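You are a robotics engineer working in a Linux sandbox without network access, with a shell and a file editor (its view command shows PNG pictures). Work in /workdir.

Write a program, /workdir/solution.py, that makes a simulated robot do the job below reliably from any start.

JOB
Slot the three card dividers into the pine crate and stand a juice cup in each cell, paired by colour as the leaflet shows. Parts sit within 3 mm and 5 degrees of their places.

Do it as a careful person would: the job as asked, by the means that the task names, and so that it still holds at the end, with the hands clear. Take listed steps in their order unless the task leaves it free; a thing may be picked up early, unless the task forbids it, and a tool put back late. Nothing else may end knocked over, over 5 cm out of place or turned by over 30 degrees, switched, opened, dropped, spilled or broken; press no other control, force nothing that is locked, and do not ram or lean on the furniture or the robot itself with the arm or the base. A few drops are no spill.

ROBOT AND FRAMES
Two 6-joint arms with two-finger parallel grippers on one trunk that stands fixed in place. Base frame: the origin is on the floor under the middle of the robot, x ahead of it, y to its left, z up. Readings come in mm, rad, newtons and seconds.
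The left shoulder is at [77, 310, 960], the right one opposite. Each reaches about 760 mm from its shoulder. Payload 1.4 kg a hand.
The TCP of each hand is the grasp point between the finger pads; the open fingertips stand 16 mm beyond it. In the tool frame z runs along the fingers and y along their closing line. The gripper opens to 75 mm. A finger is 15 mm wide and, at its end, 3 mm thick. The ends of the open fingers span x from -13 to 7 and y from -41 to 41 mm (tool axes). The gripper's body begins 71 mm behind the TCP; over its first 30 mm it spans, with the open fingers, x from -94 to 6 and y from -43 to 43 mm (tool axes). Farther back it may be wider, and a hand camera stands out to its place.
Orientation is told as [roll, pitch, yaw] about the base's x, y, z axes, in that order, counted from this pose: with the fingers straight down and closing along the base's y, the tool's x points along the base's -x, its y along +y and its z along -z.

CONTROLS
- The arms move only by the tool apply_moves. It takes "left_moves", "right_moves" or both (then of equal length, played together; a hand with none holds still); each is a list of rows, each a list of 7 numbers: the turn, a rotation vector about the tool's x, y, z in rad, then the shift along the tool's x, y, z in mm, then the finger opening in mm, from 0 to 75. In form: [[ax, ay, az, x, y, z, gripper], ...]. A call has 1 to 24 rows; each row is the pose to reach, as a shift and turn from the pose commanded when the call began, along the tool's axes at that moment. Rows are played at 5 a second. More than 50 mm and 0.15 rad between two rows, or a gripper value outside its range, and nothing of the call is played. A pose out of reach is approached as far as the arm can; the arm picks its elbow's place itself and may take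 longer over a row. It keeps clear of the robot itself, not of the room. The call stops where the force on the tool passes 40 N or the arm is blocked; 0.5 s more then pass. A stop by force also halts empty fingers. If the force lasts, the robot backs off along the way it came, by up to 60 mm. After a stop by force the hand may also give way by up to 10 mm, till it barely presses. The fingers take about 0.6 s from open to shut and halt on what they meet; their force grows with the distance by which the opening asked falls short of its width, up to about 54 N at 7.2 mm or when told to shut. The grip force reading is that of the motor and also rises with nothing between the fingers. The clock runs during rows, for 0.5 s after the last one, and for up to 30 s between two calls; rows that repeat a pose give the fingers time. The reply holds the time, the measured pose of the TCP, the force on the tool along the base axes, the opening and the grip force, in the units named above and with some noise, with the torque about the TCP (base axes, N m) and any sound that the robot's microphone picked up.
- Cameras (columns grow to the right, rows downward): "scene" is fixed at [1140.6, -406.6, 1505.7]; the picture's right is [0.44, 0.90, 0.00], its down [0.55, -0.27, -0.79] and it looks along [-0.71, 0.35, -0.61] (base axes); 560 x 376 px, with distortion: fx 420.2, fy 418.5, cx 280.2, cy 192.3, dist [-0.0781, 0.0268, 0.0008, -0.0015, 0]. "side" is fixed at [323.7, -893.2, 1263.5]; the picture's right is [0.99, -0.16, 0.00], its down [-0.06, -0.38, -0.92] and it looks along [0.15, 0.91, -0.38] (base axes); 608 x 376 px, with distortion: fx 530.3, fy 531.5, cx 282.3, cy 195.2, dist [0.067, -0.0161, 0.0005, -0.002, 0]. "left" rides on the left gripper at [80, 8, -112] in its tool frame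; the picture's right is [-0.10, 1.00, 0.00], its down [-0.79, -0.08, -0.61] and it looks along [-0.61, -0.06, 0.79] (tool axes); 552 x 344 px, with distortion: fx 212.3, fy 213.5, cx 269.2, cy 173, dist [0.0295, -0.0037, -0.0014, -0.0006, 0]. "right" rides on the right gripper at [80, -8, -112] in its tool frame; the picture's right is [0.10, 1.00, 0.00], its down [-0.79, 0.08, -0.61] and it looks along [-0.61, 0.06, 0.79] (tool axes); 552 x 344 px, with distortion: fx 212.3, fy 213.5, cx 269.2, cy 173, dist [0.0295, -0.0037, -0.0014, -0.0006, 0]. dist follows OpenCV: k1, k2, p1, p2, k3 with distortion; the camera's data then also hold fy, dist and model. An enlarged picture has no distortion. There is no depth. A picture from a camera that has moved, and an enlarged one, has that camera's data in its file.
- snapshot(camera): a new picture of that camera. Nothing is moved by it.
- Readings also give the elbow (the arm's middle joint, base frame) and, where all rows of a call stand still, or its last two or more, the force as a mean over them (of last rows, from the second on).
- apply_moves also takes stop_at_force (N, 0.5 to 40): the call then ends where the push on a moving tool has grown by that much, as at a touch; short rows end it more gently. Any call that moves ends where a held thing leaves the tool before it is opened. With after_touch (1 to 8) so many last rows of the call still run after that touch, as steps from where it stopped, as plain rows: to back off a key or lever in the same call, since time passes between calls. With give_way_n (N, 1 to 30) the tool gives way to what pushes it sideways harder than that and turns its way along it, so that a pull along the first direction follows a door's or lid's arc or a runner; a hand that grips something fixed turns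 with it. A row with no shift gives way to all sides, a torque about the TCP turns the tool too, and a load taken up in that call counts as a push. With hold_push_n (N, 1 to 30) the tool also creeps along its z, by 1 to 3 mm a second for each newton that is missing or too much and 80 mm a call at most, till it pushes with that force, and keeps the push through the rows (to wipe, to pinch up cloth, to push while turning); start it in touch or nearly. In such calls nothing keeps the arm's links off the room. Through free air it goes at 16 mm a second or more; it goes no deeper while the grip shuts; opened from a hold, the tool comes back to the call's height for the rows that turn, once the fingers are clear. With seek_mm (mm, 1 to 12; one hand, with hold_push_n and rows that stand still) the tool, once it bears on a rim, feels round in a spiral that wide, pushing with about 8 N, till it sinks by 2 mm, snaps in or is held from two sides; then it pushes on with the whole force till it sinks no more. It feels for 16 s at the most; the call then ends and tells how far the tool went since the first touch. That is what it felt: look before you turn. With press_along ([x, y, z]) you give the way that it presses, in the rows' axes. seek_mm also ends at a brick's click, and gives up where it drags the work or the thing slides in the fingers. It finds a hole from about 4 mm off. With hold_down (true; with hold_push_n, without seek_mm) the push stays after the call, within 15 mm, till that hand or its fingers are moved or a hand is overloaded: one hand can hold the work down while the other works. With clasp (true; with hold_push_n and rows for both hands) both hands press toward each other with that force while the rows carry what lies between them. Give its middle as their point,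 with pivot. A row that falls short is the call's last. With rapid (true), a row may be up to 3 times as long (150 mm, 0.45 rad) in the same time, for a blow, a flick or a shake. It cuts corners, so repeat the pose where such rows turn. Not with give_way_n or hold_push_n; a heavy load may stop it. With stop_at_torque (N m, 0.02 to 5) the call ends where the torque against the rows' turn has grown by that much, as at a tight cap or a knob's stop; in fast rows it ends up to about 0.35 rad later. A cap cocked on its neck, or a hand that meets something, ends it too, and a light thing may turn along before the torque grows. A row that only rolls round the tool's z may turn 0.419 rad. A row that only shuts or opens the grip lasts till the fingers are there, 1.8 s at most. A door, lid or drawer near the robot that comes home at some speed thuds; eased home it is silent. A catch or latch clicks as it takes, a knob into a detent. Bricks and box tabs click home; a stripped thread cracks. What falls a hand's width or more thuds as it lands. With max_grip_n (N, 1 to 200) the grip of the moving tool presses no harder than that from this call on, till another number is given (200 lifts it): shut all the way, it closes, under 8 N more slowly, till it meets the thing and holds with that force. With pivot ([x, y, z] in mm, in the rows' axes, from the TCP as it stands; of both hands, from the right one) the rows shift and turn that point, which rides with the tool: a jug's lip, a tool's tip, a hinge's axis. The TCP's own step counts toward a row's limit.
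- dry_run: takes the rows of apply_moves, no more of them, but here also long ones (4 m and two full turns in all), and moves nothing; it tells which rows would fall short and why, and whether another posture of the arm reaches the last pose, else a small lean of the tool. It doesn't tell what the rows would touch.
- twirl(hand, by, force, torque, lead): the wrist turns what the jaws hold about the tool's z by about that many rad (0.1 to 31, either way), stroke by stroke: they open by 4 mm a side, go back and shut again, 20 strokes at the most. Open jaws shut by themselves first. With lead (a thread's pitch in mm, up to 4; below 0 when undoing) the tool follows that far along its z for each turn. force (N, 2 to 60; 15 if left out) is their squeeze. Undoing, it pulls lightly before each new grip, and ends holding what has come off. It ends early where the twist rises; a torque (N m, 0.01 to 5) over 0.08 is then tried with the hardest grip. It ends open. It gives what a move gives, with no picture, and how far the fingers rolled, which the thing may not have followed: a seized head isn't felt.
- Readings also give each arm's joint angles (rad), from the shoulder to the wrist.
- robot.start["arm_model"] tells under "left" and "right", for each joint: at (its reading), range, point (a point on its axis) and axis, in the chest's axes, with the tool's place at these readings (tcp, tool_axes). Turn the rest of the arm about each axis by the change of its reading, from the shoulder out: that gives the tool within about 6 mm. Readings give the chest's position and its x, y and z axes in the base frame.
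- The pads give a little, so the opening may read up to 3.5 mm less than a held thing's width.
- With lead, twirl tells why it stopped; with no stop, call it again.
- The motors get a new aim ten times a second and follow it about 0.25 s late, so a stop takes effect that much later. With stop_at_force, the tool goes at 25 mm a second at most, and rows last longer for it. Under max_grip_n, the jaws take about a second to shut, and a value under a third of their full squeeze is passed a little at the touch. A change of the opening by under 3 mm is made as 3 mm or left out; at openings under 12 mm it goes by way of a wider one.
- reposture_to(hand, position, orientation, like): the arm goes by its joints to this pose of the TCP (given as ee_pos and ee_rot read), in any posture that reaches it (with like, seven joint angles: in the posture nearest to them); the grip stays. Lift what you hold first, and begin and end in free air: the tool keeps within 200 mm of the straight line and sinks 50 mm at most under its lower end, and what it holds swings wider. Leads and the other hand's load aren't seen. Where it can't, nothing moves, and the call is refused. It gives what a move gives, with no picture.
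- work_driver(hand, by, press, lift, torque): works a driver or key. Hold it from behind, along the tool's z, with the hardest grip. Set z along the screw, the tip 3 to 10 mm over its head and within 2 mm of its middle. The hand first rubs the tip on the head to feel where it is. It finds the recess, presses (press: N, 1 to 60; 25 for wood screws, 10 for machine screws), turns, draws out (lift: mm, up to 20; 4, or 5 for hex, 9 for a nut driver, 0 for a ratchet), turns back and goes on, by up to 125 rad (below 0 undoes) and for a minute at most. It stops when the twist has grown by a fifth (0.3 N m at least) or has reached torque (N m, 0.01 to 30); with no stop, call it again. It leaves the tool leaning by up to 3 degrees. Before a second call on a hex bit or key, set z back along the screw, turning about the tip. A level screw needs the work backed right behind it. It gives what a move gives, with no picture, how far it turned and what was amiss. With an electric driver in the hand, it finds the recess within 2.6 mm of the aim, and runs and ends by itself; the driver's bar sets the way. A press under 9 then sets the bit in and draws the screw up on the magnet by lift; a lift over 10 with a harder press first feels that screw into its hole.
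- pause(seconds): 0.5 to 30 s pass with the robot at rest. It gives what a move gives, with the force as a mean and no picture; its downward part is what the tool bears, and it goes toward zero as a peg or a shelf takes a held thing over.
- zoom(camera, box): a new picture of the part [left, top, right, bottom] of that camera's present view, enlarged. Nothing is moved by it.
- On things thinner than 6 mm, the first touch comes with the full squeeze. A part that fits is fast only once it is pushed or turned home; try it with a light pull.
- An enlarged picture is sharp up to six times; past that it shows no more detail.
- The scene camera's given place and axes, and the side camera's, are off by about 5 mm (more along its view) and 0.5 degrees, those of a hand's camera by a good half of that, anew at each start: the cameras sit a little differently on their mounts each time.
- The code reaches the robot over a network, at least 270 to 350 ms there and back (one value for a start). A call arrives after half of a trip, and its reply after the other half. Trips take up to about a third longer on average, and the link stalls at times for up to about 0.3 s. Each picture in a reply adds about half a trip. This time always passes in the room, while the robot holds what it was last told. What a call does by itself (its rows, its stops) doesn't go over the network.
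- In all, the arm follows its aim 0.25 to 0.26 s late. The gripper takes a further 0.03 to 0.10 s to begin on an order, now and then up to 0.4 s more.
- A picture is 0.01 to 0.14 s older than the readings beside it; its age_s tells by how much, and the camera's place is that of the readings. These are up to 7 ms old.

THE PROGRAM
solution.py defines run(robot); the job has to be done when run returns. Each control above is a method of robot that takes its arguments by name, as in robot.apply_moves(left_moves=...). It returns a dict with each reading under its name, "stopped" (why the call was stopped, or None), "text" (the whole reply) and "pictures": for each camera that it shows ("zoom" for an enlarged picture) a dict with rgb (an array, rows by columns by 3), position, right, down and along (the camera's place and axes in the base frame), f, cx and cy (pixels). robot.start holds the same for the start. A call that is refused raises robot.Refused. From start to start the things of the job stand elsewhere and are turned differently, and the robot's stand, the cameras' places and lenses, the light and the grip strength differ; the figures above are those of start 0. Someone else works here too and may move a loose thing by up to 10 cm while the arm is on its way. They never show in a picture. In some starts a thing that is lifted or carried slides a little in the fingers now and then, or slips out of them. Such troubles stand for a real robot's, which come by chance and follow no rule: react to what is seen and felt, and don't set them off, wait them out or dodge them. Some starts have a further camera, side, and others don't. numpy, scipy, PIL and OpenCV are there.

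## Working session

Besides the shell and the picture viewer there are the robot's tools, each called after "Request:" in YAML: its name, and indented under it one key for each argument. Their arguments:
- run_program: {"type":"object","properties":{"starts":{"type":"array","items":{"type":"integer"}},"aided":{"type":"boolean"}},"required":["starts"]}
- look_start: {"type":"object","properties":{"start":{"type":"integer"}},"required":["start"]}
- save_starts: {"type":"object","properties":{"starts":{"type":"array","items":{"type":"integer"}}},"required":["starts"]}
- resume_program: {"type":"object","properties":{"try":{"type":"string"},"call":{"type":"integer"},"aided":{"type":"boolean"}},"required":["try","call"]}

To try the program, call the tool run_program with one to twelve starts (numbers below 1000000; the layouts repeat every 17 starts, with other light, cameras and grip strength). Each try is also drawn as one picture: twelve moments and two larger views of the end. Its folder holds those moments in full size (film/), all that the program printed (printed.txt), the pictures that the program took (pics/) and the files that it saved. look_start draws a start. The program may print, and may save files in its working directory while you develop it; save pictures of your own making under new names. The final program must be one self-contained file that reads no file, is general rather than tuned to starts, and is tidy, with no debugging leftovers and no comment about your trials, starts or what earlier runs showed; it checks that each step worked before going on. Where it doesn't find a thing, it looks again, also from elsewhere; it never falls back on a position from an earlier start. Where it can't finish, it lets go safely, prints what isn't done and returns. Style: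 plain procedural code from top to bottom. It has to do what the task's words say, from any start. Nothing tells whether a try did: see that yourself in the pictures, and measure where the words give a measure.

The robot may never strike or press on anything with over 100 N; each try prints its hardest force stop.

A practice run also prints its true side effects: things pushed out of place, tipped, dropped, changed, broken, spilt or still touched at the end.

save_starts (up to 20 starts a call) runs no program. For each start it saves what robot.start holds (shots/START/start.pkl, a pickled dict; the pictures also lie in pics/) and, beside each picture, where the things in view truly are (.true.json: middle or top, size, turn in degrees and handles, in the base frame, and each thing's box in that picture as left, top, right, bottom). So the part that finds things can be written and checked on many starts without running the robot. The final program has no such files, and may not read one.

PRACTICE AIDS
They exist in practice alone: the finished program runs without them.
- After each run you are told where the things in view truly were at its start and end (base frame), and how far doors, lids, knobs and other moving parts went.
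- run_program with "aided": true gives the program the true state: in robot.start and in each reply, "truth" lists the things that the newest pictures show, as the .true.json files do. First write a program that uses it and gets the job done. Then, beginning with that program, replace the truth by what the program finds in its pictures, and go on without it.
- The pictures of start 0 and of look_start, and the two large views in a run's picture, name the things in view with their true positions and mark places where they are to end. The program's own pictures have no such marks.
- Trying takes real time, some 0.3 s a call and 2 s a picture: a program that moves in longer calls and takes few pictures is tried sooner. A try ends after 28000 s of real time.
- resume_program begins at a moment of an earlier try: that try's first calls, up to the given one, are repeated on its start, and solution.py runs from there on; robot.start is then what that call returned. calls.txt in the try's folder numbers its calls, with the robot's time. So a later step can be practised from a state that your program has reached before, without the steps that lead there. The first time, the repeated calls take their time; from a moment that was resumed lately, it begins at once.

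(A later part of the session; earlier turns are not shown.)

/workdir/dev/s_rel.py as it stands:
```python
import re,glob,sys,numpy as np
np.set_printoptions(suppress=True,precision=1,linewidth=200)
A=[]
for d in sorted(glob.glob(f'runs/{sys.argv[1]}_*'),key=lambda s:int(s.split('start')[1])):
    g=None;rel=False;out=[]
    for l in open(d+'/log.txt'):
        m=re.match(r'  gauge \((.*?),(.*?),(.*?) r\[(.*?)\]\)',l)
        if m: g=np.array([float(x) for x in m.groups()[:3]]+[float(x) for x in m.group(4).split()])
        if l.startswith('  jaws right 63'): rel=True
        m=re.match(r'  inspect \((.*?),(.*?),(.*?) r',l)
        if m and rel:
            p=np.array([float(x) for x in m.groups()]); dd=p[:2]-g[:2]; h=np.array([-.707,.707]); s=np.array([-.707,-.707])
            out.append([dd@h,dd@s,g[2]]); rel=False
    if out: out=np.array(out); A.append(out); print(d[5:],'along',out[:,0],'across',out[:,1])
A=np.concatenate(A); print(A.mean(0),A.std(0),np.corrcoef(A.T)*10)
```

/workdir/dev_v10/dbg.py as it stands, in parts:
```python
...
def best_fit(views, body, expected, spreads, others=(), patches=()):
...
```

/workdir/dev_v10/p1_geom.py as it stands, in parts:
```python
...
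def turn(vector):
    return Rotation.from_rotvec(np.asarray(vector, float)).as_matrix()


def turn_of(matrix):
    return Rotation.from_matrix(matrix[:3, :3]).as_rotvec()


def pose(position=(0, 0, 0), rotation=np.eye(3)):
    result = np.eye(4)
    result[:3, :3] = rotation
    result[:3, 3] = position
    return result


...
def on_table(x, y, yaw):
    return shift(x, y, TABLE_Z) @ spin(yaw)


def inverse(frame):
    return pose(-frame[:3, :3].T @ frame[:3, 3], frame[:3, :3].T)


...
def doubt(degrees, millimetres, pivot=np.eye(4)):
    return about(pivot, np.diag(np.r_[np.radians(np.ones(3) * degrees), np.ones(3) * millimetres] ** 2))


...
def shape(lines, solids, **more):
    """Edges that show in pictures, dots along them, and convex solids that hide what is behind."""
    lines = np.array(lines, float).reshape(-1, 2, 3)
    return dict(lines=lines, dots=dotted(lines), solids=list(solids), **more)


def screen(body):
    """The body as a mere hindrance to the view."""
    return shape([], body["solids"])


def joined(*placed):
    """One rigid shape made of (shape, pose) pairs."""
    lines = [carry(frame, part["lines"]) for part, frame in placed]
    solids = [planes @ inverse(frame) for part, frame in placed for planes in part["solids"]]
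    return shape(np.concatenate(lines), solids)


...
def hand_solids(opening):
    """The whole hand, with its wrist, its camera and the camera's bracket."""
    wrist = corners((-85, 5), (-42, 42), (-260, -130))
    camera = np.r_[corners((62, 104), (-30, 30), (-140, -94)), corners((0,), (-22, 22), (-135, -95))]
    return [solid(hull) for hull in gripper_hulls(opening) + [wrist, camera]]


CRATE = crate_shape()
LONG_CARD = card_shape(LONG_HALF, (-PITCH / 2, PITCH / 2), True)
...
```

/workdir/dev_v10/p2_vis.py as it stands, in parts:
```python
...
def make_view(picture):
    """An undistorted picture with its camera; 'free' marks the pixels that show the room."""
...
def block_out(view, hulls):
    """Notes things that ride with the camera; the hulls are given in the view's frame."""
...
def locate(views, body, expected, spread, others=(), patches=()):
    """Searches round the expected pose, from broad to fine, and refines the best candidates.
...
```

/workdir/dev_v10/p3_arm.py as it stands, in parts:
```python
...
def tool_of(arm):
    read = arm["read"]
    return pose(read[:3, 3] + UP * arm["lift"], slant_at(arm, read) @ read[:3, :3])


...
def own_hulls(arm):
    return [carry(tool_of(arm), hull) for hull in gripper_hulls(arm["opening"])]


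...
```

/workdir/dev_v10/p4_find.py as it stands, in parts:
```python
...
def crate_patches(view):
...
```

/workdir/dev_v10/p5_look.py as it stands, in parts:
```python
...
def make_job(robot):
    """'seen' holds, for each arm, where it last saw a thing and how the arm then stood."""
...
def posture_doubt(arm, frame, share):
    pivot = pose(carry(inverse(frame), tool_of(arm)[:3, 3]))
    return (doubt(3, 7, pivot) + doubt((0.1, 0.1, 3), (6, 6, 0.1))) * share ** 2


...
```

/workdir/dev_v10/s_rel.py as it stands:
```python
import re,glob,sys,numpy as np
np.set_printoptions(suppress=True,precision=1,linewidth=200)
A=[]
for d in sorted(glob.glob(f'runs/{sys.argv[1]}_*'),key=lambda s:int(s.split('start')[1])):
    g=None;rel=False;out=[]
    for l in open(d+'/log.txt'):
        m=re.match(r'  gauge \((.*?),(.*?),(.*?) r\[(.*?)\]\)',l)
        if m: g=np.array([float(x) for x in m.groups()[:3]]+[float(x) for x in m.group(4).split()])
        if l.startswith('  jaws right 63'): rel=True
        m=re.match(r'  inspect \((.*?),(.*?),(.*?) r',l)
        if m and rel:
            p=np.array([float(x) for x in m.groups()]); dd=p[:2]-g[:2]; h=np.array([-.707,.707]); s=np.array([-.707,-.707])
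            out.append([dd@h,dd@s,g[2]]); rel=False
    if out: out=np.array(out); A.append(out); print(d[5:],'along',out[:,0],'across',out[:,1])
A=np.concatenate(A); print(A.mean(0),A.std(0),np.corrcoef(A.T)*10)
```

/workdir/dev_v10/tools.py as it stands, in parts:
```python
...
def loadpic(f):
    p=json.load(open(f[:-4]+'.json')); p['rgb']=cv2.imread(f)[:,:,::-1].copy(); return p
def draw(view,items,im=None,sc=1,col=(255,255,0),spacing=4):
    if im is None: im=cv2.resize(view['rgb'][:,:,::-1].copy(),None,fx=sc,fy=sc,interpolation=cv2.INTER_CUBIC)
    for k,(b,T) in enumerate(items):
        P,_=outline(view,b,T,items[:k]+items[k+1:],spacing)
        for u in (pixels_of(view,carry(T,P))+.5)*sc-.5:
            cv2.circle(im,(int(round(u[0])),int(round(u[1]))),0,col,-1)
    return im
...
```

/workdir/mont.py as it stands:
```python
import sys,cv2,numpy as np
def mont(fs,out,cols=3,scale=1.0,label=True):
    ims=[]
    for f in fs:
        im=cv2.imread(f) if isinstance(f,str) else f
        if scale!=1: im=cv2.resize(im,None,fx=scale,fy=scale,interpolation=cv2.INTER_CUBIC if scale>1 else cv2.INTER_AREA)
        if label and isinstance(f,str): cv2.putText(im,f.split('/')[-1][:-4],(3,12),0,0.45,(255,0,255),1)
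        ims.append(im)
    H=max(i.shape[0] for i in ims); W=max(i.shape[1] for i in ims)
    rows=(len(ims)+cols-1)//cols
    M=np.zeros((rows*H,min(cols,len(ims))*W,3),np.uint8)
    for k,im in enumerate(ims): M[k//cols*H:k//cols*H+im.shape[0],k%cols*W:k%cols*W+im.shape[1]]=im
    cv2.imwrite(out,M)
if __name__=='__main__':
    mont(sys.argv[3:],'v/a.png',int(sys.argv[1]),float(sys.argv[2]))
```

```bash
cd /workdir/dev; cat > t_long.py <<'E'
from tools import *
class R: pass
def offline_job(start):
    r=R(); r.start=pickle.load(open(f'/workdir/shots/{start}/start.pkl','rb')); return make_job(r)
def off_view(arm,f):
    view=make_view(loadpic(f)); arm['read']=view['pose']@inverse(arm['mount']); view['pose']=tool_of(arm)@arm['mount']; block_out(view,own_hulls(arm)); return view
def P(T): return f"({T[0,3]:.1f},{T[1,3]:.1f},{T[2,3]:.1f} r{np.degrees(turn_of(T))})"
if __name__=='__main__':
    job=offline_job(5); L,Rr=job['left'],job['right']; L['opening']=2.3
    def S(x): return turn(np.radians(x))
    L['slant']=S([-2.8,-5.1,0]); L['lift']=5.4; Rr['slant']=S([-.9,-1.1,0]); Rr['lift']=4.3
    grip=pose((19.3,.5,59.2),S([0,-164.4,-3.8]))
    ims=[]
    for a,b in ((101,102),(113,114),(122,123),(130,131),(136,137),(140,141)):
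        own=off_view(L,f'/workdir/runs/010_start5/pics/{a}_zoom.png'); oth=off_view(Rr,f'/workdir/runs/010_start5/pics/{b}_zoom.png')
        C=on_table(353,0,-90.7); place=inverse(C)@tool_of(L)@grip
        body=joined((CRATE,np.eye(4)),(screen(LONG_CARD),place))
        f1=best_fit([own],body,C,[posture_doubt(L,C,.4)],(),crate_patches(own))
        C2=on_table(349,-18,-92); place=inverse(f1['pose'])@tool_of(L)@grip; tool=inverse(f1['pose'])@tool_of(L); hand=shape([],hand_solids(2.3))
        body=joined((CRATE,np.eye(4)),(screen(LONG_CARD),place),(hand,tool))
        f2=best_fit([oth],body,C2,[posture_doubt(Rr,C2,.4)],(),crate_patches(oth))
        own['pose']=inverse(f1['pose'])@own['pose']; oth['pose']=inverse(f2['pose'])@oth['pose']
        oth['own']+=[pl@inverse(tool)@oth['pose'] for pl in hand['solids']]
        print(a,'crate',round(f1['match'],2),round(f2['match'],2),'sd own',np.sqrt(np.diag(f1['spread']))*[57,57,57,1,1,1],'sd oth',np.sqrt(np.diag(f2['spread']))*[57,57,57,1,1,1])
        print('  expected',P(place))
        for nm,vs in (('both',[oth,own]),('oth',[oth]),('own',[own])):
            f=locate(vs,LONG_CARD,place,doubt((1.5,3,1.5),4.,inverse(grip)),[(CRATE,np.eye(4))])
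            print('  ',nm,P(f['pose']),'m%.2f'%f['match'],f['count'],np.sqrt(np.diag(f['spread']))*[57,57,57,1,1,1])
            if nm=='oth' and a in (122,136): ims+= [draw(v,[(LONG_CARD,f['pose']),(CRATE,np.eye(4))],sc=1.7) for v in (own,oth)]
    mont(ims,'/workdir/v/a.png',2,1)
E
python3 t_long.py
```

```text
101 crate 0.67 0.66 sd own [0.19 0.15 0.08 0.17 0.09 0.18] sd oth [0.23 0.17 0.12 0.65 0.31 0.6 ]
  expected (-8.4,6.4,74.6 r[-1.6   1.52  0.69])
   both (-8.5,6.1,74.3 r[-1.88  1.51  0.96]) m0.71 151 [0.13 0.49 0.11 0.87 0.11 0.6 ]
   oth (-6.1,7.6,73.0 r[ 0.32 -0.34  1.12]) m0.70 62 [0.56 0.63 0.32 2.68 1.05 1.73]
   own (-8.4,6.1,74.8 r[-1.89  1.35  0.96]) m0.83 94 [0.13 2.31 0.12 3.3  0.11 2.58]
113 crate 0.61 0.64 sd own [0.18 0.12 0.07 0.12 0.08 0.14] sd oth [0.18 0.13 0.09 0.49 0.25 0.43]
  expected (0.8,0.2,56.5 r[-0.06  0.24 -0.7 ])
   both (-0.6,0.1,50.5 r[-0.25 -0.41 -0.48]) m0.69 168 [0.11 0.51 0.1  0.79 0.1  0.66]
   oth (5.1,-0.0,52.0 r[ 2.2  -1.84 -0.21]) m0.69 74 [0.42 0.62 0.27 2.7  0.89 1.96]
   own (3.3,0.1,52.7 r[-0.29 -2.03 -0.45]) m0.83 96 [0.12 2.39 0.11 3.03 0.1  2.6 ]
122 crate 0.62 0.65 sd own [0.17 0.11 0.07 0.12 0.08 0.13] sd oth [0.17 0.13 0.09 0.49 0.25 0.42]
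  expected (-0.3,-0.4,56.1 r[ 0.24 -0.14 -0.28])
   both (2.3,-0.4,51.5 r[ 0.02 -3.27 -0.02]) m0.70 168 [0.11 0.45 0.09 0.86 0.09 0.5 ]
   oth (4.7,-0.6,51.8 r[ 2.5  -2.84  0.15]) m0.71 74 [0.39 0.62 0.23 2.64 0.81 1.72]
   own (2.0,-0.4,52.2 r[ 0.01 -2.38 -0.03]) m0.85 99 [0.11 2.37 0.11 3.05 0.1  2.57]
130 crate 0.63 0.62 sd own [0.17 0.11 0.07 0.12 0.07 0.13] sd oth [0.16 0.13 0.09 0.48 0.23 0.42]
  expected (-3.9,1.2,42.3 r[0.35 0.05 0.17])
   both (-0.3,1.1,39.8 r[ 0.35 -3.85  0.09]) m0.52 164 [0.13 1.04 0.12 1.   0.11 1.14]
   oth (6.5,0.8,38.4 r[ 2.27 -7.8   0.48]) m0.65 76 [0.43 0.62 0.27 2.91 0.95 1.87]
   own (-3.9,1.0,42.1 r[0.35 0.   0.09]) m0.63 98 [0.13 2.93 0.12 5.1  0.1  3.73]
136 crate 0.64 0.63 sd own [0.18 0.12 0.07 0.13 0.08 0.16] sd oth [0.19 0.14 0.1  0.53 0.26 0.47]
  expected (-2.1,-3.1,79.6 r[-0.4   0.43  0.06])
   both (2.1,-3.2,75.9 r[-0.41 -4.29  0.09]) m0.53 171 [0.11 1.08 0.11 1.06 0.1  1.13]
   oth (8.2,-2.8,75.4 r[ 1.68 -7.65  0.29]) m0.60 73 [0.5  0.67 0.26 2.81 0.92 1.49]
   own (-1.1,-3.2,76.3 r[ 1.84 -1.82  0.11]) m0.69 99 [0.18 2.42 0.18 3.68 0.16 2.58]
140 crate 0.64 0.63 sd own [0.17 0.11 0.06 0.12 0.08 0.14] sd oth [0.18 0.13 0.09 0.5  0.26 0.43]
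  expected (0.8,-0.1,57.4 r[-0.16 -0.05 -0.1 ])
   both (4.2,-0.2,54.3 r[-0.17 -4.19 -0.09]) m0.54 168 [0.11 1.07 0.11 1.   0.1  1.17]
   oth (11.3,-0.6,53.6 r[ 1.85 -7.97  0.31]) m0.67 75 [0.47 0.61 0.25 2.46 0.87 1.63]
   own (0.8,-0.2,57.5 r[-0.16 -0.03 -0.1 ]) m0.64 101 [0.12 2.85 0.11 4.5  0.1  3.08]
```

View /workdir/v/a.png

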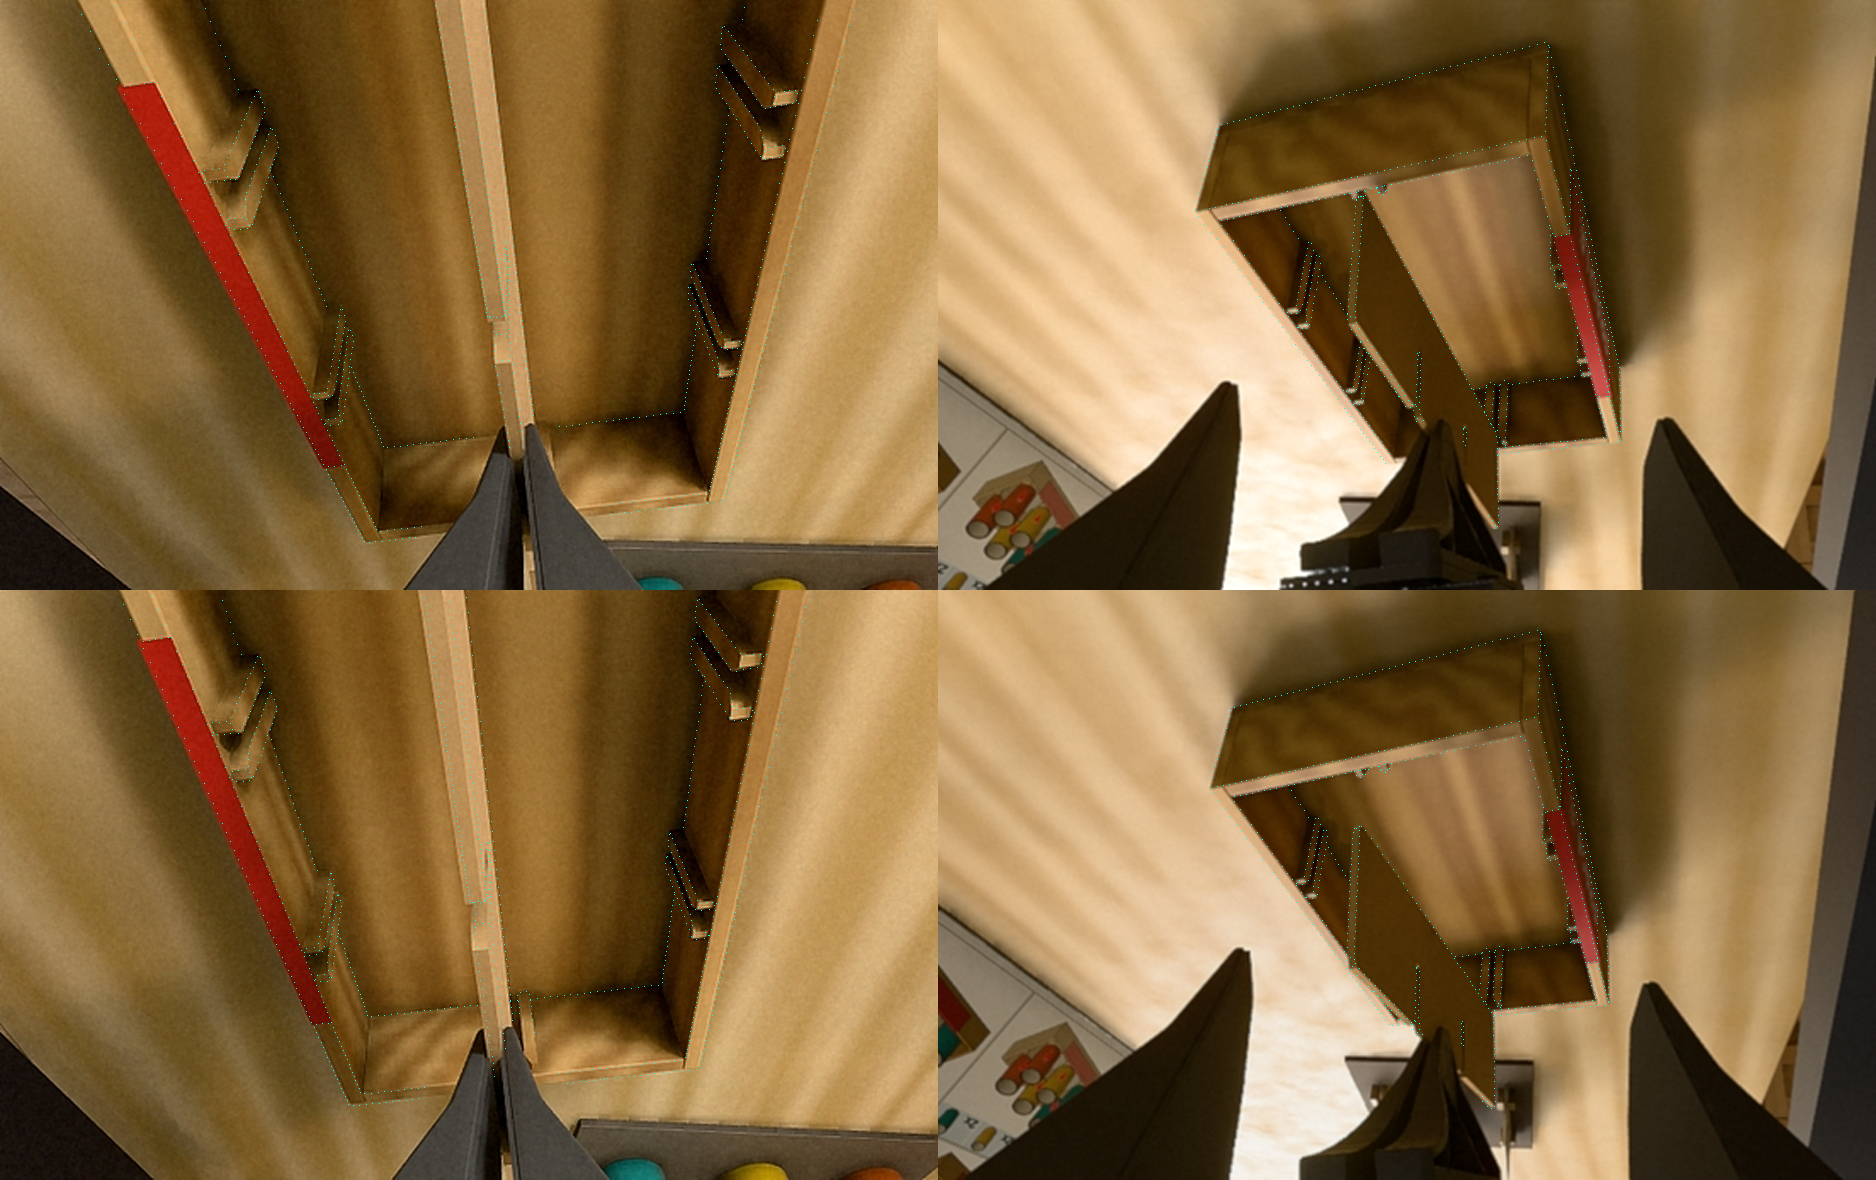

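```bash
cd /workdir/dev; python3 - <<'E'
s=open('t_long.py').read()
a=s.index("        for nm,vs in"); b=s.index("    mont(ims")
s=s[:a]+'''        for nm,sp in (('narrow',doubt((0.4,1,0.4),1.,inverse(grip))),('plane',doubt((.4,6,.4),(5,.7,5),inverse(grip))),('plane',doubt((.4,6,.4),(5,.7,5),inverse(grip))),('wide',doubt((2,9,2),(8,4,8),inverse(grip)))):
            t0=time.time(); f=locate([oth,own],LONG_CARD,place,sp,[(CRATE,np.eye(4))])
            print('  ',nm,P(f['pose']),'m%.2f'%f['match'],f['count'],np.sqrt(np.diag(f['spread']))*[57,57,57,1,1,1],round(time.time()-t0,1))
'''
open('t_long.py','w').write(s)
E
python3 t_long.py; cd ..; python3 dev/s_rel.py 010 | head -60
```

```text
101 crate 0.67 0.66 sd own [0.19 0.15 0.08 0.17 0.09 0.18] sd oth [0.23 0.17 0.12 0.65 0.31 0.6 ]
  expected (-8.4,6.4,74.6 r[-1.6   1.52  0.69])
   narrow (-8.4,6.1,74.4 r[-1.84  1.52  0.92]) m0.72 151 [0.12 0.45 0.1  0.74 0.11 0.51] 0.1
   plane (-8.4,6.1,74.3 r[-1.84  1.49  0.92]) m0.72 151 [0.12 0.51 0.11 0.87 0.11 0.6 ] 0.1
   plane (-8.4,6.1,74.3 r[-1.84  1.47  0.92]) m0.72 151 [0.12 0.51 0.11 0.86 0.11 0.61] 0.1
   wide (-8.6,6.1,74.3 r[-1.88  1.51  0.95]) m0.72 152 [0.13 0.52 0.11 0.88 0.11 0.6 ] 0.2
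113 crate 0.61 0.64 sd own [0.18 0.12 0.07 0.12 0.08 0.14] sd oth [0.18 0.13 0.09 0.49 0.25 0.43]
  expected (0.8,0.2,56.5 r[-0.03  0.23 -0.7 ])
   narrow (0.5,0.1,56.3 r[-0.21  0.45 -0.48]) m0.58 168 [0.11 0.51 0.1  0.88 0.09 0.7 ] 0.1
   plane (3.7,0.0,51.7 r[-0.22 -3.03 -0.46]) m0.71 167 [0.11 0.44 0.09 0.85 0.1  0.49] 0.1
   plane (0.3,0.1,51.7 r[-0.23 -2.93 -0.47]) m0.70 168 [0.11 0.45 0.1  0.9  0.1  0.56] 0.1
   wide (6.1,0.0,52.0 r[ 2.51 -2.23 -0.37]) m0.78 167 [0.11 0.34 0.07 0.6  0.1  0.31] 0.3
122 crate 0.62 0.65 sd own [0.17 0.11 0.07 0.12 0.08 0.13] sd oth [0.17 0.13 0.09 0.49 0.25 0.42]
  expected (-0.3,-0.4,56.1 r[ 0.23 -0.14 -0.28])
   narrow (-0.6,-0.4,55.9 r[ 0.05  0.07 -0.06]) m0.58 171 [0.11 0.52 0.1  0.88 0.09 0.68] 0.1
   plane (2.6,-0.4,51.5 r[ 0.05 -3.41 -0.05]) m0.71 168 [0.1  0.44 0.09 0.86 0.09 0.5 ] 0.1
   plane (-1.6,-0.4,49.9 r[ 0.06 -0.95 -0.08]) m0.69 173 [0.11 0.51 0.09 0.78 0.09 0.71] 0.1
   wide (2.5,-0.4,51.4 r[ 0.02 -3.43 -0.02]) m0.71 168 [0.11 0.44 0.1  0.87 0.09 0.52] 0.3
130 crate 0.63 0.62 sd own [0.17 0.11 0.07 0.12 0.07 0.13] sd oth [0.16 0.13 0.09 0.48 0.23 0.42]
  expected (-3.9,1.2,42.3 r[0.35 0.05 0.17])
   narrow (-3.7,1.0,42.3 r[ 0.35 -0.06  0.1 ]) m0.53 162 [0.11 0.62 0.1  0.88 0.1  0.57] 0.1
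   plane (6.4,1.0,37.9 r[ 0.35 -9.63  0.04]) m0.60 159 [0.12 0.42 0.12 0.91 0.12 0.49] 0.1
   plane (6.4,1.0,37.9 r[ 0.35 -9.63  0.05]) m0.60 159 [0.12 0.42 0.12 0.87 0.11 0.47] 0.1
   wide (5.7,1.1,37.7 r[ 0.33 -9.57  0.08]) m0.60 161 [0.13 0.44 0.12 0.95 0.12 0.52] 0.2
136 crate 0.64 0.63 sd own [0.18 0.12 0.07 0.13 0.08 0.16] sd oth [0.19 0.14 0.1  0.53 0.26 0.47]
  expected (-2.1,-3.1,79.6 r[-0.4   0.43  0.06])
   narrow (-1.8,-3.2,79.6 r[-0.42  0.28  0.07]) m0.53 176 [0.1  0.58 0.09 0.83 0.09 0.55] 0.1
   plane (8.4,-3.2,71.4 r[-0.4  -9.59  0.07]) m0.64 167 [0.1  0.51 0.1  0.84 0.1  0.61] 0.1
   plane (8.0,-3.2,74.3 r[-0.41 -6.87  0.09]) m0.60 170 [0.11 0.41 0.1  0.8  0.1  0.51] 0.1
   wide (10.0,-3.2,75.8 r[ 2.14 -8.37  0.28]) m0.74 167 [0.1  0.31 0.08 0.59 0.1  0.34] 0.3
140 crate 0.64 0.63 sd own [0.17 0.11 0.06 0.12 0.08 0.14] sd oth [0.18 0.13 0.09 0.5  0.26 0.43]
  expected (0.8,-0.1,57.4 r[-0.16 -0.05 -0.1 ])
   narrow (0.6,-0.2,57.5 r[-0.16  0.03 -0.11]) m0.53 168 [0.11 0.58 0.1  0.8  0.09 0.59] 0.1
   plane (10.2,-0.2,52.9 r[-0.18 -9.37 -0.12]) m0.65 163 [0.11 0.42 0.11 0.8  0.11 0.42] 0.1
   plane (9.4,-0.2,52.7 r[-0.18 -9.32 -0.11]) m0.64 164 [0.11 0.4  0.11 0.89 0.11 0.48] 0.1
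   wide (12.6,-0.2,52.9 r[ 2.41 -8.86  0.14]) m0.77 167 [0.11 0.33 0.07 0.55 0.1  0.29] 0.3
010_start2 along [-0.5 -0.1  0.3  0.1 -0.4  0.4] across [ 0.8 -0.7  0.1  0.1 -0.4 -0.4]
010_start3 along [ 0.1 -1.7 -2.9 -0.4  0.1 -2.  -1.4 -1.6  0.7  1.6] across [ 0.3  0.4 -0.2 -0.2 -0.2 -0.   0.6 -1.   0.   0.4]
010_start5 along [-0.1  0.  -0.1 -1.1 -0.3  1.1] across [-0.6  0.1  0.1  0.2 -0.1  0.1]
010_start6 along [-1.  -1.1 -1.6 -0.6 -0.1  0.9] across [ 0.1  0.5 -0.6 -0.5 -0.1  0.4]
010_start7 along [ 0.1 -0.7 -0.6 -0.4  0.2  1.2] across [ 0.1 -0.1  0.2 -0.   0.4  1.2]
010_start8 along [-0.9 -1.3 -1.3 -1.  -1.1  1.3 -2.  -1.5 -1.6  0.1 -1.6 -0.6] across [-0.1 -0.  -0.6 -0.1 -0.2  0.4 -0.8 -0.4 -0.3  0.2  0.3 -0.1]
010_start11 along [-0.4 -0.1 -0.4 -0.3 -0.4  0.7 -0.3] across [ 0.1  0.1  0.3 -0.1 -0.1  0.1 -0.1]
010_start12 along [-1.6 -0.3 -0.1  0.2  0.6  1.1] across [-0.4  0.1  0.  -0.1 -0.1  0.2]
010_start13 along [ 0.1  0.2 -0.3 -0.3  1.6 -0.3] across [-0.   0.2 -0.1 -0.3  0.1  0.1]
010_start14 along [-0.5  1.6  0.2 -0.8 -1.  -0.6  0.1] across [-0.5  0.1 -0.4 -0.3 -0.1 -0.7  0.1]
010_start15 along [-0.1 -0.3 -0.4 -0.5  0.1  1.8] across [ 0.4  0.4 -0.4 -0.1 -0.2  0.1]
[-0.3 -0.   7.5] [0.9 0.4 0.7] [[10.   3.7  1.5]
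 [ 3.7 10.   0.6]
 [ 1.5  0.6 10. ]]
```

```bash
cd /workdir/dev; python3 - <<'E'
s=open('t_long.py').read()
a=s.index("        for nm,sp in")
s=s[:a]+'''        H=[(CRATE,np.eye(4))]; piv=inverse(grip)
        for nm,sp in (('wide',doubt((2,9,2),(8,4,8),piv)),('w2',doubt((2,6,1),(5,1,5),piv)),('w3',doubt((2,6,1),(5,.5,5),piv))):
            fs=[locate([oth,own],LONG_CARD,place,sp,H) for _ in range(8)]
            print('  ',nm,np.array([f['match'] for f in fs]),P(max(fs,key=lambda f:f['match'])['pose']))
        sp=doubt((2,6,1),(5,1,5),piv); fs=[]
        for _ in range(8):
            f=locate([oth],LONG_CARD,place,sp,H); fs.append(locate([oth,own],LONG_CARD,f['pose'],f['spread']*2+doubt(.3,.5),H))
        print('   staged',np.array([f['match'] for f in fs]),P(max(fs,key=lambda f:f['match'])['pose']))
'''
open('t_long.py','w').write(s)
E
python3 t_long.py
```

```text
101 crate 0.67 0.66 sd own [0.19 0.15 0.08 0.17 0.09 0.18] sd oth [0.23 0.17 0.12 0.65 0.31 0.6 ]
  expected (-8.4,6.4,74.6 r[-1.6   1.52  0.69])
   wide [0.72 0.72 0.72 0.72 0.72 0.72 0.72 0.72] (-8.6,6.1,74.2 r[-1.88  1.51  0.96])
   w2 [0.72 0.72 0.72 0.72 0.72 0.72 0.72 0.72] (-8.5,6.1,74.3 r[-1.88  1.51  0.95])
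   w3 [0.71 0.72 0.72 0.72 0.72 0.72 0.72 0.72] (-8.5,6.1,74.3 r[-1.88  1.51  0.95])
   staged [0.67 0.67 0.67 0.68 0.67 0.67 0.68 0.67] (-6.4,6.2,72.7 r[-1.67 -0.33  0.9 ])
113 crate 0.61 0.64 sd own [0.18 0.12 0.07 0.12 0.08 0.14] sd oth [0.18 0.13 0.09 0.49 0.25 0.43]
  expected (0.8,0.2,56.5 r[-0.04  0.24 -0.7 ])
   wide [0.78 0.78 0.79 0.78 0.79 0.79 0.78 0.78] (6.1,0.0,52.0 r[ 2.5  -2.22 -0.38])
   w2 [0.71 0.71 0.71 0.71 0.71 0.69 0.71 0.71] (3.6,0.0,51.6 r[-0.26 -2.99 -0.44])
   w3 [0.71 0.69 0.71 0.69 0.71 0.71 0.71 0.71] (3.6,0.0,51.6 r[-0.26 -2.98 -0.43])
   staged [0.78 0.78 0.78 0.78 0.78 0.78 0.78 0.78] (6.1,0.0,51.9 r[ 2.5  -2.27 -0.36])
122 crate 0.62 0.65 sd own [0.17 0.11 0.06 0.11 0.08 0.13] sd oth [0.17 0.13 0.09 0.49 0.25 0.42]
  expected (-0.3,-0.4,56.1 r[ 0.22 -0.14 -0.28])
   wide [0.71 0.7  0.7  0.7  0.7  0.7  0.71 0.7 ] (2.5,-0.4,51.4 r[ 0.01 -3.42 -0.02])
   w2 [0.69 0.7  0.69 0.71 0.71 0.69 0.7  0.71] (2.5,-0.4,51.4 r[ 0.01 -3.38 -0.03])
   w3 [0.7  0.71 0.71 0.71 0.69 0.71 0.71 0.71] (2.7,-0.4,51.4 r[ 0.01 -3.38 -0.03])
   staged [0.77 0.77 0.77 0.77 0.77 0.77 0.77 0.77] (5.1,-0.4,51.6 r[ 2.75 -2.95  0.1 ])
130 crate 0.63 0.62 sd own [0.17 0.11 0.07 0.12 0.07 0.13] sd oth [0.16 0.13 0.09 0.48 0.23 0.42]
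  expected (-3.9,1.2,42.3 r[0.35 0.05 0.17])
   wide [0.65 0.66 0.65 0.62 0.6  0.6  0.61 0.61] (8.5,1.1,32.5 r[  0.32 -13.29   0.1 ])
   w2 [0.6 0.6 0.6 0.6 0.6 0.6 0.6 0.6] (5.6,1.1,37.3 r[ 0.34 -9.97  0.08])
   w3 [0.61 0.62 0.59 0.6  0.6  0.6  0.6  0.6 ] (7.8,1.1,33.6 r[  0.31 -12.5    0.11])
   staged [0.75 0.75 0.75 0.75 0.75 0.75 0.75 0.75] (8.0,1.1,37.8 r[ 2.75 -8.73  0.32])
136 crate 0.64 0.63 sd own [0.18 0.12 0.07 0.13 0.08 0.16] sd oth [0.19 0.14 0.1  0.53 0.26 0.47]
  expected (-2.1,-3.1,79.6 r[-0.42  0.44  0.06])
   wide [0.64 0.66 0.75 0.75 0.75 0.75 0.75 0.75] (9.7,-3.1,75.6 r[ 2.13 -8.44  0.32])
   w2 [0.62 0.61 0.61 0.62 0.62 0.61 0.62 0.61] (8.6,-3.2,75.7 r[-0.44 -8.18  0.11])
   w3 [0.61 0.6  0.62 0.6  0.62 0.61 0.62 0.6 ] (8.5,-3.1,75.9 r[-0.45 -7.98  0.13])
   staged [0.75 0.75 0.75 0.75 0.75 0.75 0.75 0.75] (9.7,-3.1,75.5 r[ 2.13 -8.44  0.32])
140 crate 0.64 0.63 sd own [0.17 0.11 0.06 0.12 0.08 0.14] sd oth [0.18 0.13 0.09 0.5  0.26 0.43]
  expected (0.8,-0.1,57.4 r[-0.15 -0.04 -0.1 ])
   wide [0.77 0.77 0.77 0.66 0.77 0.66 0.63 0.77] (12.6,-0.2,52.9 r[ 2.42 -8.86  0.14])
   w2 [0.62 0.62 0.62 0.61 0.61 0.62 0.62 0.61] (6.6,-0.2,51.2 r[-0.16 -7.48 -0.1 ])
   w3 [0.61 0.66 0.62 0.62 0.61 0.62 0.62 0.65] (9.8,-0.2,52.8 r[-0.2  -9.35 -0.07])
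   staged [0.77 0.77 0.77 0.77 0.77 0.77 0.77 0.77] (12.5,-0.2,52.9 r[ 2.39 -8.79  0.15])
```

```bash
cd /workdir; cat dev/s_rel.py; for s in 3 8; do echo start $s; sed -n '/^take_cup/,$p' runs/010_start$s/log.txt | grep -B3 -E "jaws right 63|inspect|adjust|stand_cup|check_cups" | grep -E "gauge|inspect|adjust|stand_cup|check_cups" | cut -c1-110; done
```

```text
import re,glob,sys,numpy as np
np.set_printoptions(suppress=True,precision=1,linewidth=200)
A=[]
for d in sorted(glob.glob(f'runs/{sys.argv[1]}_*'),key=lambda s:int(s.split('start')[1])):
    g=None;rel=False;out=[]
    for l in open(d+'/log.txt'):
        m=re.match(r'  gauge \((.*?),(.*?),(.*?) r\[(.*?)\]\)',l)
        if m: g=np.array([float(x) for x in m.groups()[:3]]+[float(x) for x in m.group(4).split()])
        if l.startswith('  jaws right 63'): rel=True
        m=re.match(r'  inspect \((.*?),(.*?),(.*?) r',l)
        if m and rel:
            p=np.array([float(x) for x in m.groups()]); dd=p[:2]-g[:2]; h=np.array([-.707,.707]); s=np.array([-.707,-.707])
            out.append([dd@h,dd@s,g[2]]); rel=False
    if out: out=np.array(out); A.append(out); print(d[5:],'along',out[:,0],'across',out[:,1])
A=np.concatenate(A); print(A.mean(0),A.std(0),np.corrcoef(A.T)*10)
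start 3
stand_cup c325 [('orange', 1)] t=1199
  gauge (68.4,35.0,8.1 r[  0.7   0.1 135. ]) grip(24.1,-0.3,80.6 r[  -0.1 -158.2   -0.2]) F[-2.6 -0.8 -1.9] op
  inspect (68.1,34.9,6.2 r[ -0.1   0.1 135. ])
stand_cup c389 [('teal', 1)] t=1364
  gauge (-69.4,35.4,7.5 r[  0.5  -0.4 134.9]) grip(29.6,1.0,75.8 r[   0.1 -155.4    0.3]) F[-2.7 -3.7 -0.2] op
  inspect (-68.5,33.9,6.3 r[ -0.1   0.4 135. ])
stand_cup c436 [('yellow', 1)] t=1484
  gauge (0.3,34.1,7.1 r[ -0.3  -0.  134.8]) grip(35.8,1.1,73.5 r[   0.7 -149.1    0.4]) F[-0.9 -0.2 -1. ] op50
  inspect (2.5,32.2,6.0 r[  0.3   0.1 135. ])
adjust_cup c480 [('yellow', 1)] t=1594
  gauge (-0.2,35.1,8.3 r[  0.3  -0.2 134.9]) grip(17.3,0.2,78.9 r[   0.5 -164.9   -0.1]) F[ 2.4  2.3 -0.6] op5
  inspect (0.2,35.0,6.0 r[ -0.1   0.2 135. ])
stand_cup c542 [('orange', -1)] t=1724
  gauge (69.7,-33.8,9.1 r[ -0.8  -0.1 135. ]) grip(58.0,0.2,54.5 r[   0.  -129.     0.5]) F[-0.9 -1.5 -1.3] op
  inspect (69.8,-33.6,5.8 r[  0.1  -0.1 135. ])
stand_cup c597 [('teal', -1)] t=1858
  gauge (-69.0,-33.7,7.0 r[  0.2  -0.2 134.9]) grip(32.4,1.6,76.3 r[   0.6 -154.8    1.2]) F[-0.1  0.2 -0.2] o
  inspect (-67.6,-35.1,6.2 r[ -0.4   0.1 135. ])
stand_cup c679 [('yellow', -1)] t=2040
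  gauge (1.0,-34.7,9.1 r[ -1.1  -0.6 134.6]) grip(51.6,2.6,58.6 r[   1.  -134.1    1.7]) F[ 0.8  1.3 -0.8] op5
  inspect (1.6,-36.1,6.4 r[ -1.    0.6 134.9])
adjust_cup c705 [('yellow', -1)] t=2111
  gauge (0.3,-34.4,7.5 r[ -0.1   0.1 135.1]) grip(14.3,1.6,80.0 r[   0.2 -165.9    1.3]) F[-1.1 -2.7 -1.4] op5
  inspect (2.1,-34.8,6.5 r[  0.3   0.3 135. ])
adjust_cup c742 [('yellow', -1)] t=2191
  gauge (-0.1,-35.4,7.0 r[  0.1   0.1 135.3]) grip(19.4,0.5,79.1 r[   0.3 -164.4    0.3]) F[-1.  -0.3 -1.8] op
  inspect (-0.6,-34.9,6.6 r[ -0.1   0.1 135. ])
check_cups c775 [] t=2263
  inspect (68.1,34.3,6.7 r[ -0.2   0.2 135. ])
  inspect (-68.0,33.9,6.6 r[ -0.1   0.6 135. ])
  inspect (0.2,34.8,6.9 r[ -0.4   0.4 135. ])
  inspect (69.5,-32.3,7.3 r[  0.8  -1.3 135. ])
  inspect (-67.3,-35.4,6.6 r[ -0.4   0.2 135. ])
  inspect (-0.9,-35.5,7.2 r[ -0.    0.2 135. ])
adjust_cup c781 [('orange', -1)] t=2275
  gauge (68.6,-34.7,8.7 r[ -0.    0.2 134.8]) grip(21.5,1.9,78.9 r[   0.2 -163.4    1.8]) F[-0.2 -0.7 -0.7] op
  inspect (67.2,-33.9,7.0 r[ -0.4   0.2 135. ])
check_cups c823 [] t=2359
  inspect (68.5,33.9,7.2 r[ -0.2   0.2 135. ])
  inspect (-67.9,33.5,6.8 r[ -0.3   0.6 135. ])
  inspect (0.2,34.5,7.3 r[ -0.5   0.4 135. ])
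  inspect (-67.6,-35.9,6.9 r[ -0.8   0.3 135. ])
  inspect (-1.1,-35.5,7.4 r[ -0.    0.2 135. ])
  inspect (67.1,-34.5,7.3 r[ -0.1   0.4 135. ])
start 8
stand_cup c269 [('orange', 1)] t=980
  gauge (69.4,33.9,7.1 r[ -0.5  -0.4 135.1]) grip(23.4,-0.4,77.8 r[  -0.1 -159.1    0.3]) F[ 1.6  1.5 -0.8] op
  inspect (70.1,33.3,6.0 r[  0.    0.2 135. ])
stand_cup c318 [('teal', 1)] t=1117
  gauge (-68.9,34.1,6.6 r[  0.1   0.1 134.9]) grip(23.1,0.1,77.5 r[  -0.1 -160.5    0.8]) F[1.1 2.1 3.2] op50.
  inspect (-68.0,33.2,6.5 r[ -0.3  -0.1 135. ])
stand_cup c374 [('teal', -1)] t=1275
  gauge (-68.5,-35.7,6.9 r[ -0.2   0.2 135.1]) grip(23.3,0.8,76.4 r[  -0.2 -158.8    1.4]) F[ 0.4 -1.4  0.9] o
  inspect (-67.2,-36.2,6.5 r[ -0.    0.1 135. ])
adjust_cup c441 [('teal', -1)] t=1446
  gauge (-68.8,-34.3,7.3 r[ -0.1   0.1 134.9]) grip(17.0,1.3,79.8 r[   0.3 -165.2    1.9]) F[-0.2 -2.1 -0.3] o
  inspect (-68.0,-34.9,6.6 r[ -0.   0. 135.])
stand_cup c495 [('yellow', 1)] t=1570
  gauge (-0.7,34.7,8.4 r[  0.1   0.3 135.5]) grip(25.0,-0.2,77.9 r[  -0.3 -159.7    0.6]) F[-1.1 -0.5  0.8] op
  inspect (0.2,34.1,6.5 r[  0.1   0.3 135. ])
stand_cup c536 [('orange', -1)] t=1680
  gauge (70.1,-34.1,7.8 r[ -0.3  -0.1 135. ]) grip(33.3,-1.4,75.5 r[  -0.1 -153.7   -0.6]) F[-0.6 -1.1 -1.7] o
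  inspect (68.9,-33.5,6.5 r[ -0.   -0.1 135. ])
stand_cup c605 [('yellow', -1)] t=1859
  gauge (-0.2,-34.4,7.4 r[  0.1  -0.1 135.1]) grip(22.6,-1.2,76.6 r[   0.2 -160.4   -0.5]) F[-1.9 -1.8 -1.4] o
  inspect (1.8,-35.2,6.2 r[  0.2   0.1 135. ])
adjust_cup c647 [('yellow', -1)] t=1967
  gauge (1.0,-35.0,7.0 r[ -0.3  -0.  135. ]) grip(14.7,2.4,79.1 r[  -0.3 -165.9    3.1]) F[-2.9 -2.3  0. ] op5
  inspect (2.3,-35.8,6.2 r[  0.4   0.3 135. ])
adjust_cup c681 [('yellow', -1)] t=2031
  gauge (0.4,-34.5,6.2 r[  0.1   0.4 135. ]) grip(15.1,0.1,80.0 r[  -0.2 -166.1    0.9]) F[-1.8 -1.9 -1.3] op5
  inspect (1.7,-35.4,6.3 r[  0.2   0.4 135. ])
check_cups c718 [] t=2101
  inspect (69.9,33.2,6.5 r[ -0.1   0.2 135. ])
  inspect (-67.4,33.1,6.6 r[ -0.3   0.2 135. ])
  inspect (-67.3,-35.1,6.5 r[ -0.2   0.3 135. ])
  inspect (-0.1,33.7,6.7 r[ -0.1   0.4 135. ])
  inspect (69.3,-33.5,6.8 r[ -0.1  -0.  135. ])
  inspect (2.0,-35.6,6.6 r[  0.    0.4 135. ])
adjust_cup c724 [('yellow', -1)] t=2114
  gauge (0.8,-34.2,7.5 r[ -0.3   0.3 134.9]) grip(17.5,-0.7,79.5 r[  -0.  -165.1    0.2]) F[ 0.4  1.  -0.7] op
  inspect (0.6,-34.3,6.4 r[ -0.1   0.3 135. ])
check_cups c760 [] t=2188
  inspect (70.2,33.1,6.8 r[ -0.2   0.2 135. ])
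  inspect (-67.3,32.9,6.6 r[ -0.4   0.2 135. ])
  inspect (-66.8,-35.1,6.5 r[ -0.6   0.2 135. ])
  inspect (-0.1,33.6,6.7 r[ -0.2   0.6 135. ])
  inspect (69.3,-33.6,6.8 r[ -0.1  -0.  135. ])
  inspect (0.6,-34.3,6.7 r[ -0.3   0.3 135. ])
adjust_cup c766 [('teal', 1)] t=2200
  gauge (-68.7,34.0,7.3 r[  0.   -0.1 135.2]) grip(24.5,-0.9,77.4 r[   0.4 -160.1   -0.3]) F[ 0.9  0.2 -0.6] o
  inspect (-67.8,32.7,6.7 r[  0.1   0.  135. ])
adjust_cup c807 [('teal', -1)] t=2282
  gauge (-69.0,-34.3,7.3 r[  0.2  -0.2 135. ]) grip(16.3,1.8,79.3 r[  -0.  -165.8    2.4]) F[1.9 2.4 4. ] op50
  inspect (-68.5,-34.6,6.6 r[  0.5   0.5 135. ])
check_cups c849 [] t=2382
  inspect (70.4,32.9,7.0 r[ -0.2   0.3 135. ])
  inspect (0.0,33.4,6.7 r[ -0.2   0.6 135. ])
  inspect (69.5,-33.6,6.9 r[ -0.2  -0.  135. ])
  inspect (0.9,-34.3,6.7 r[ -0.4   0.2 135. ])
  inspect (-67.5,33.5,6.5 r[  0.2   0.1 135. ])
  inspect (-68.3,-34.5,6.5 r[  0.7   0.6 135. ])
```

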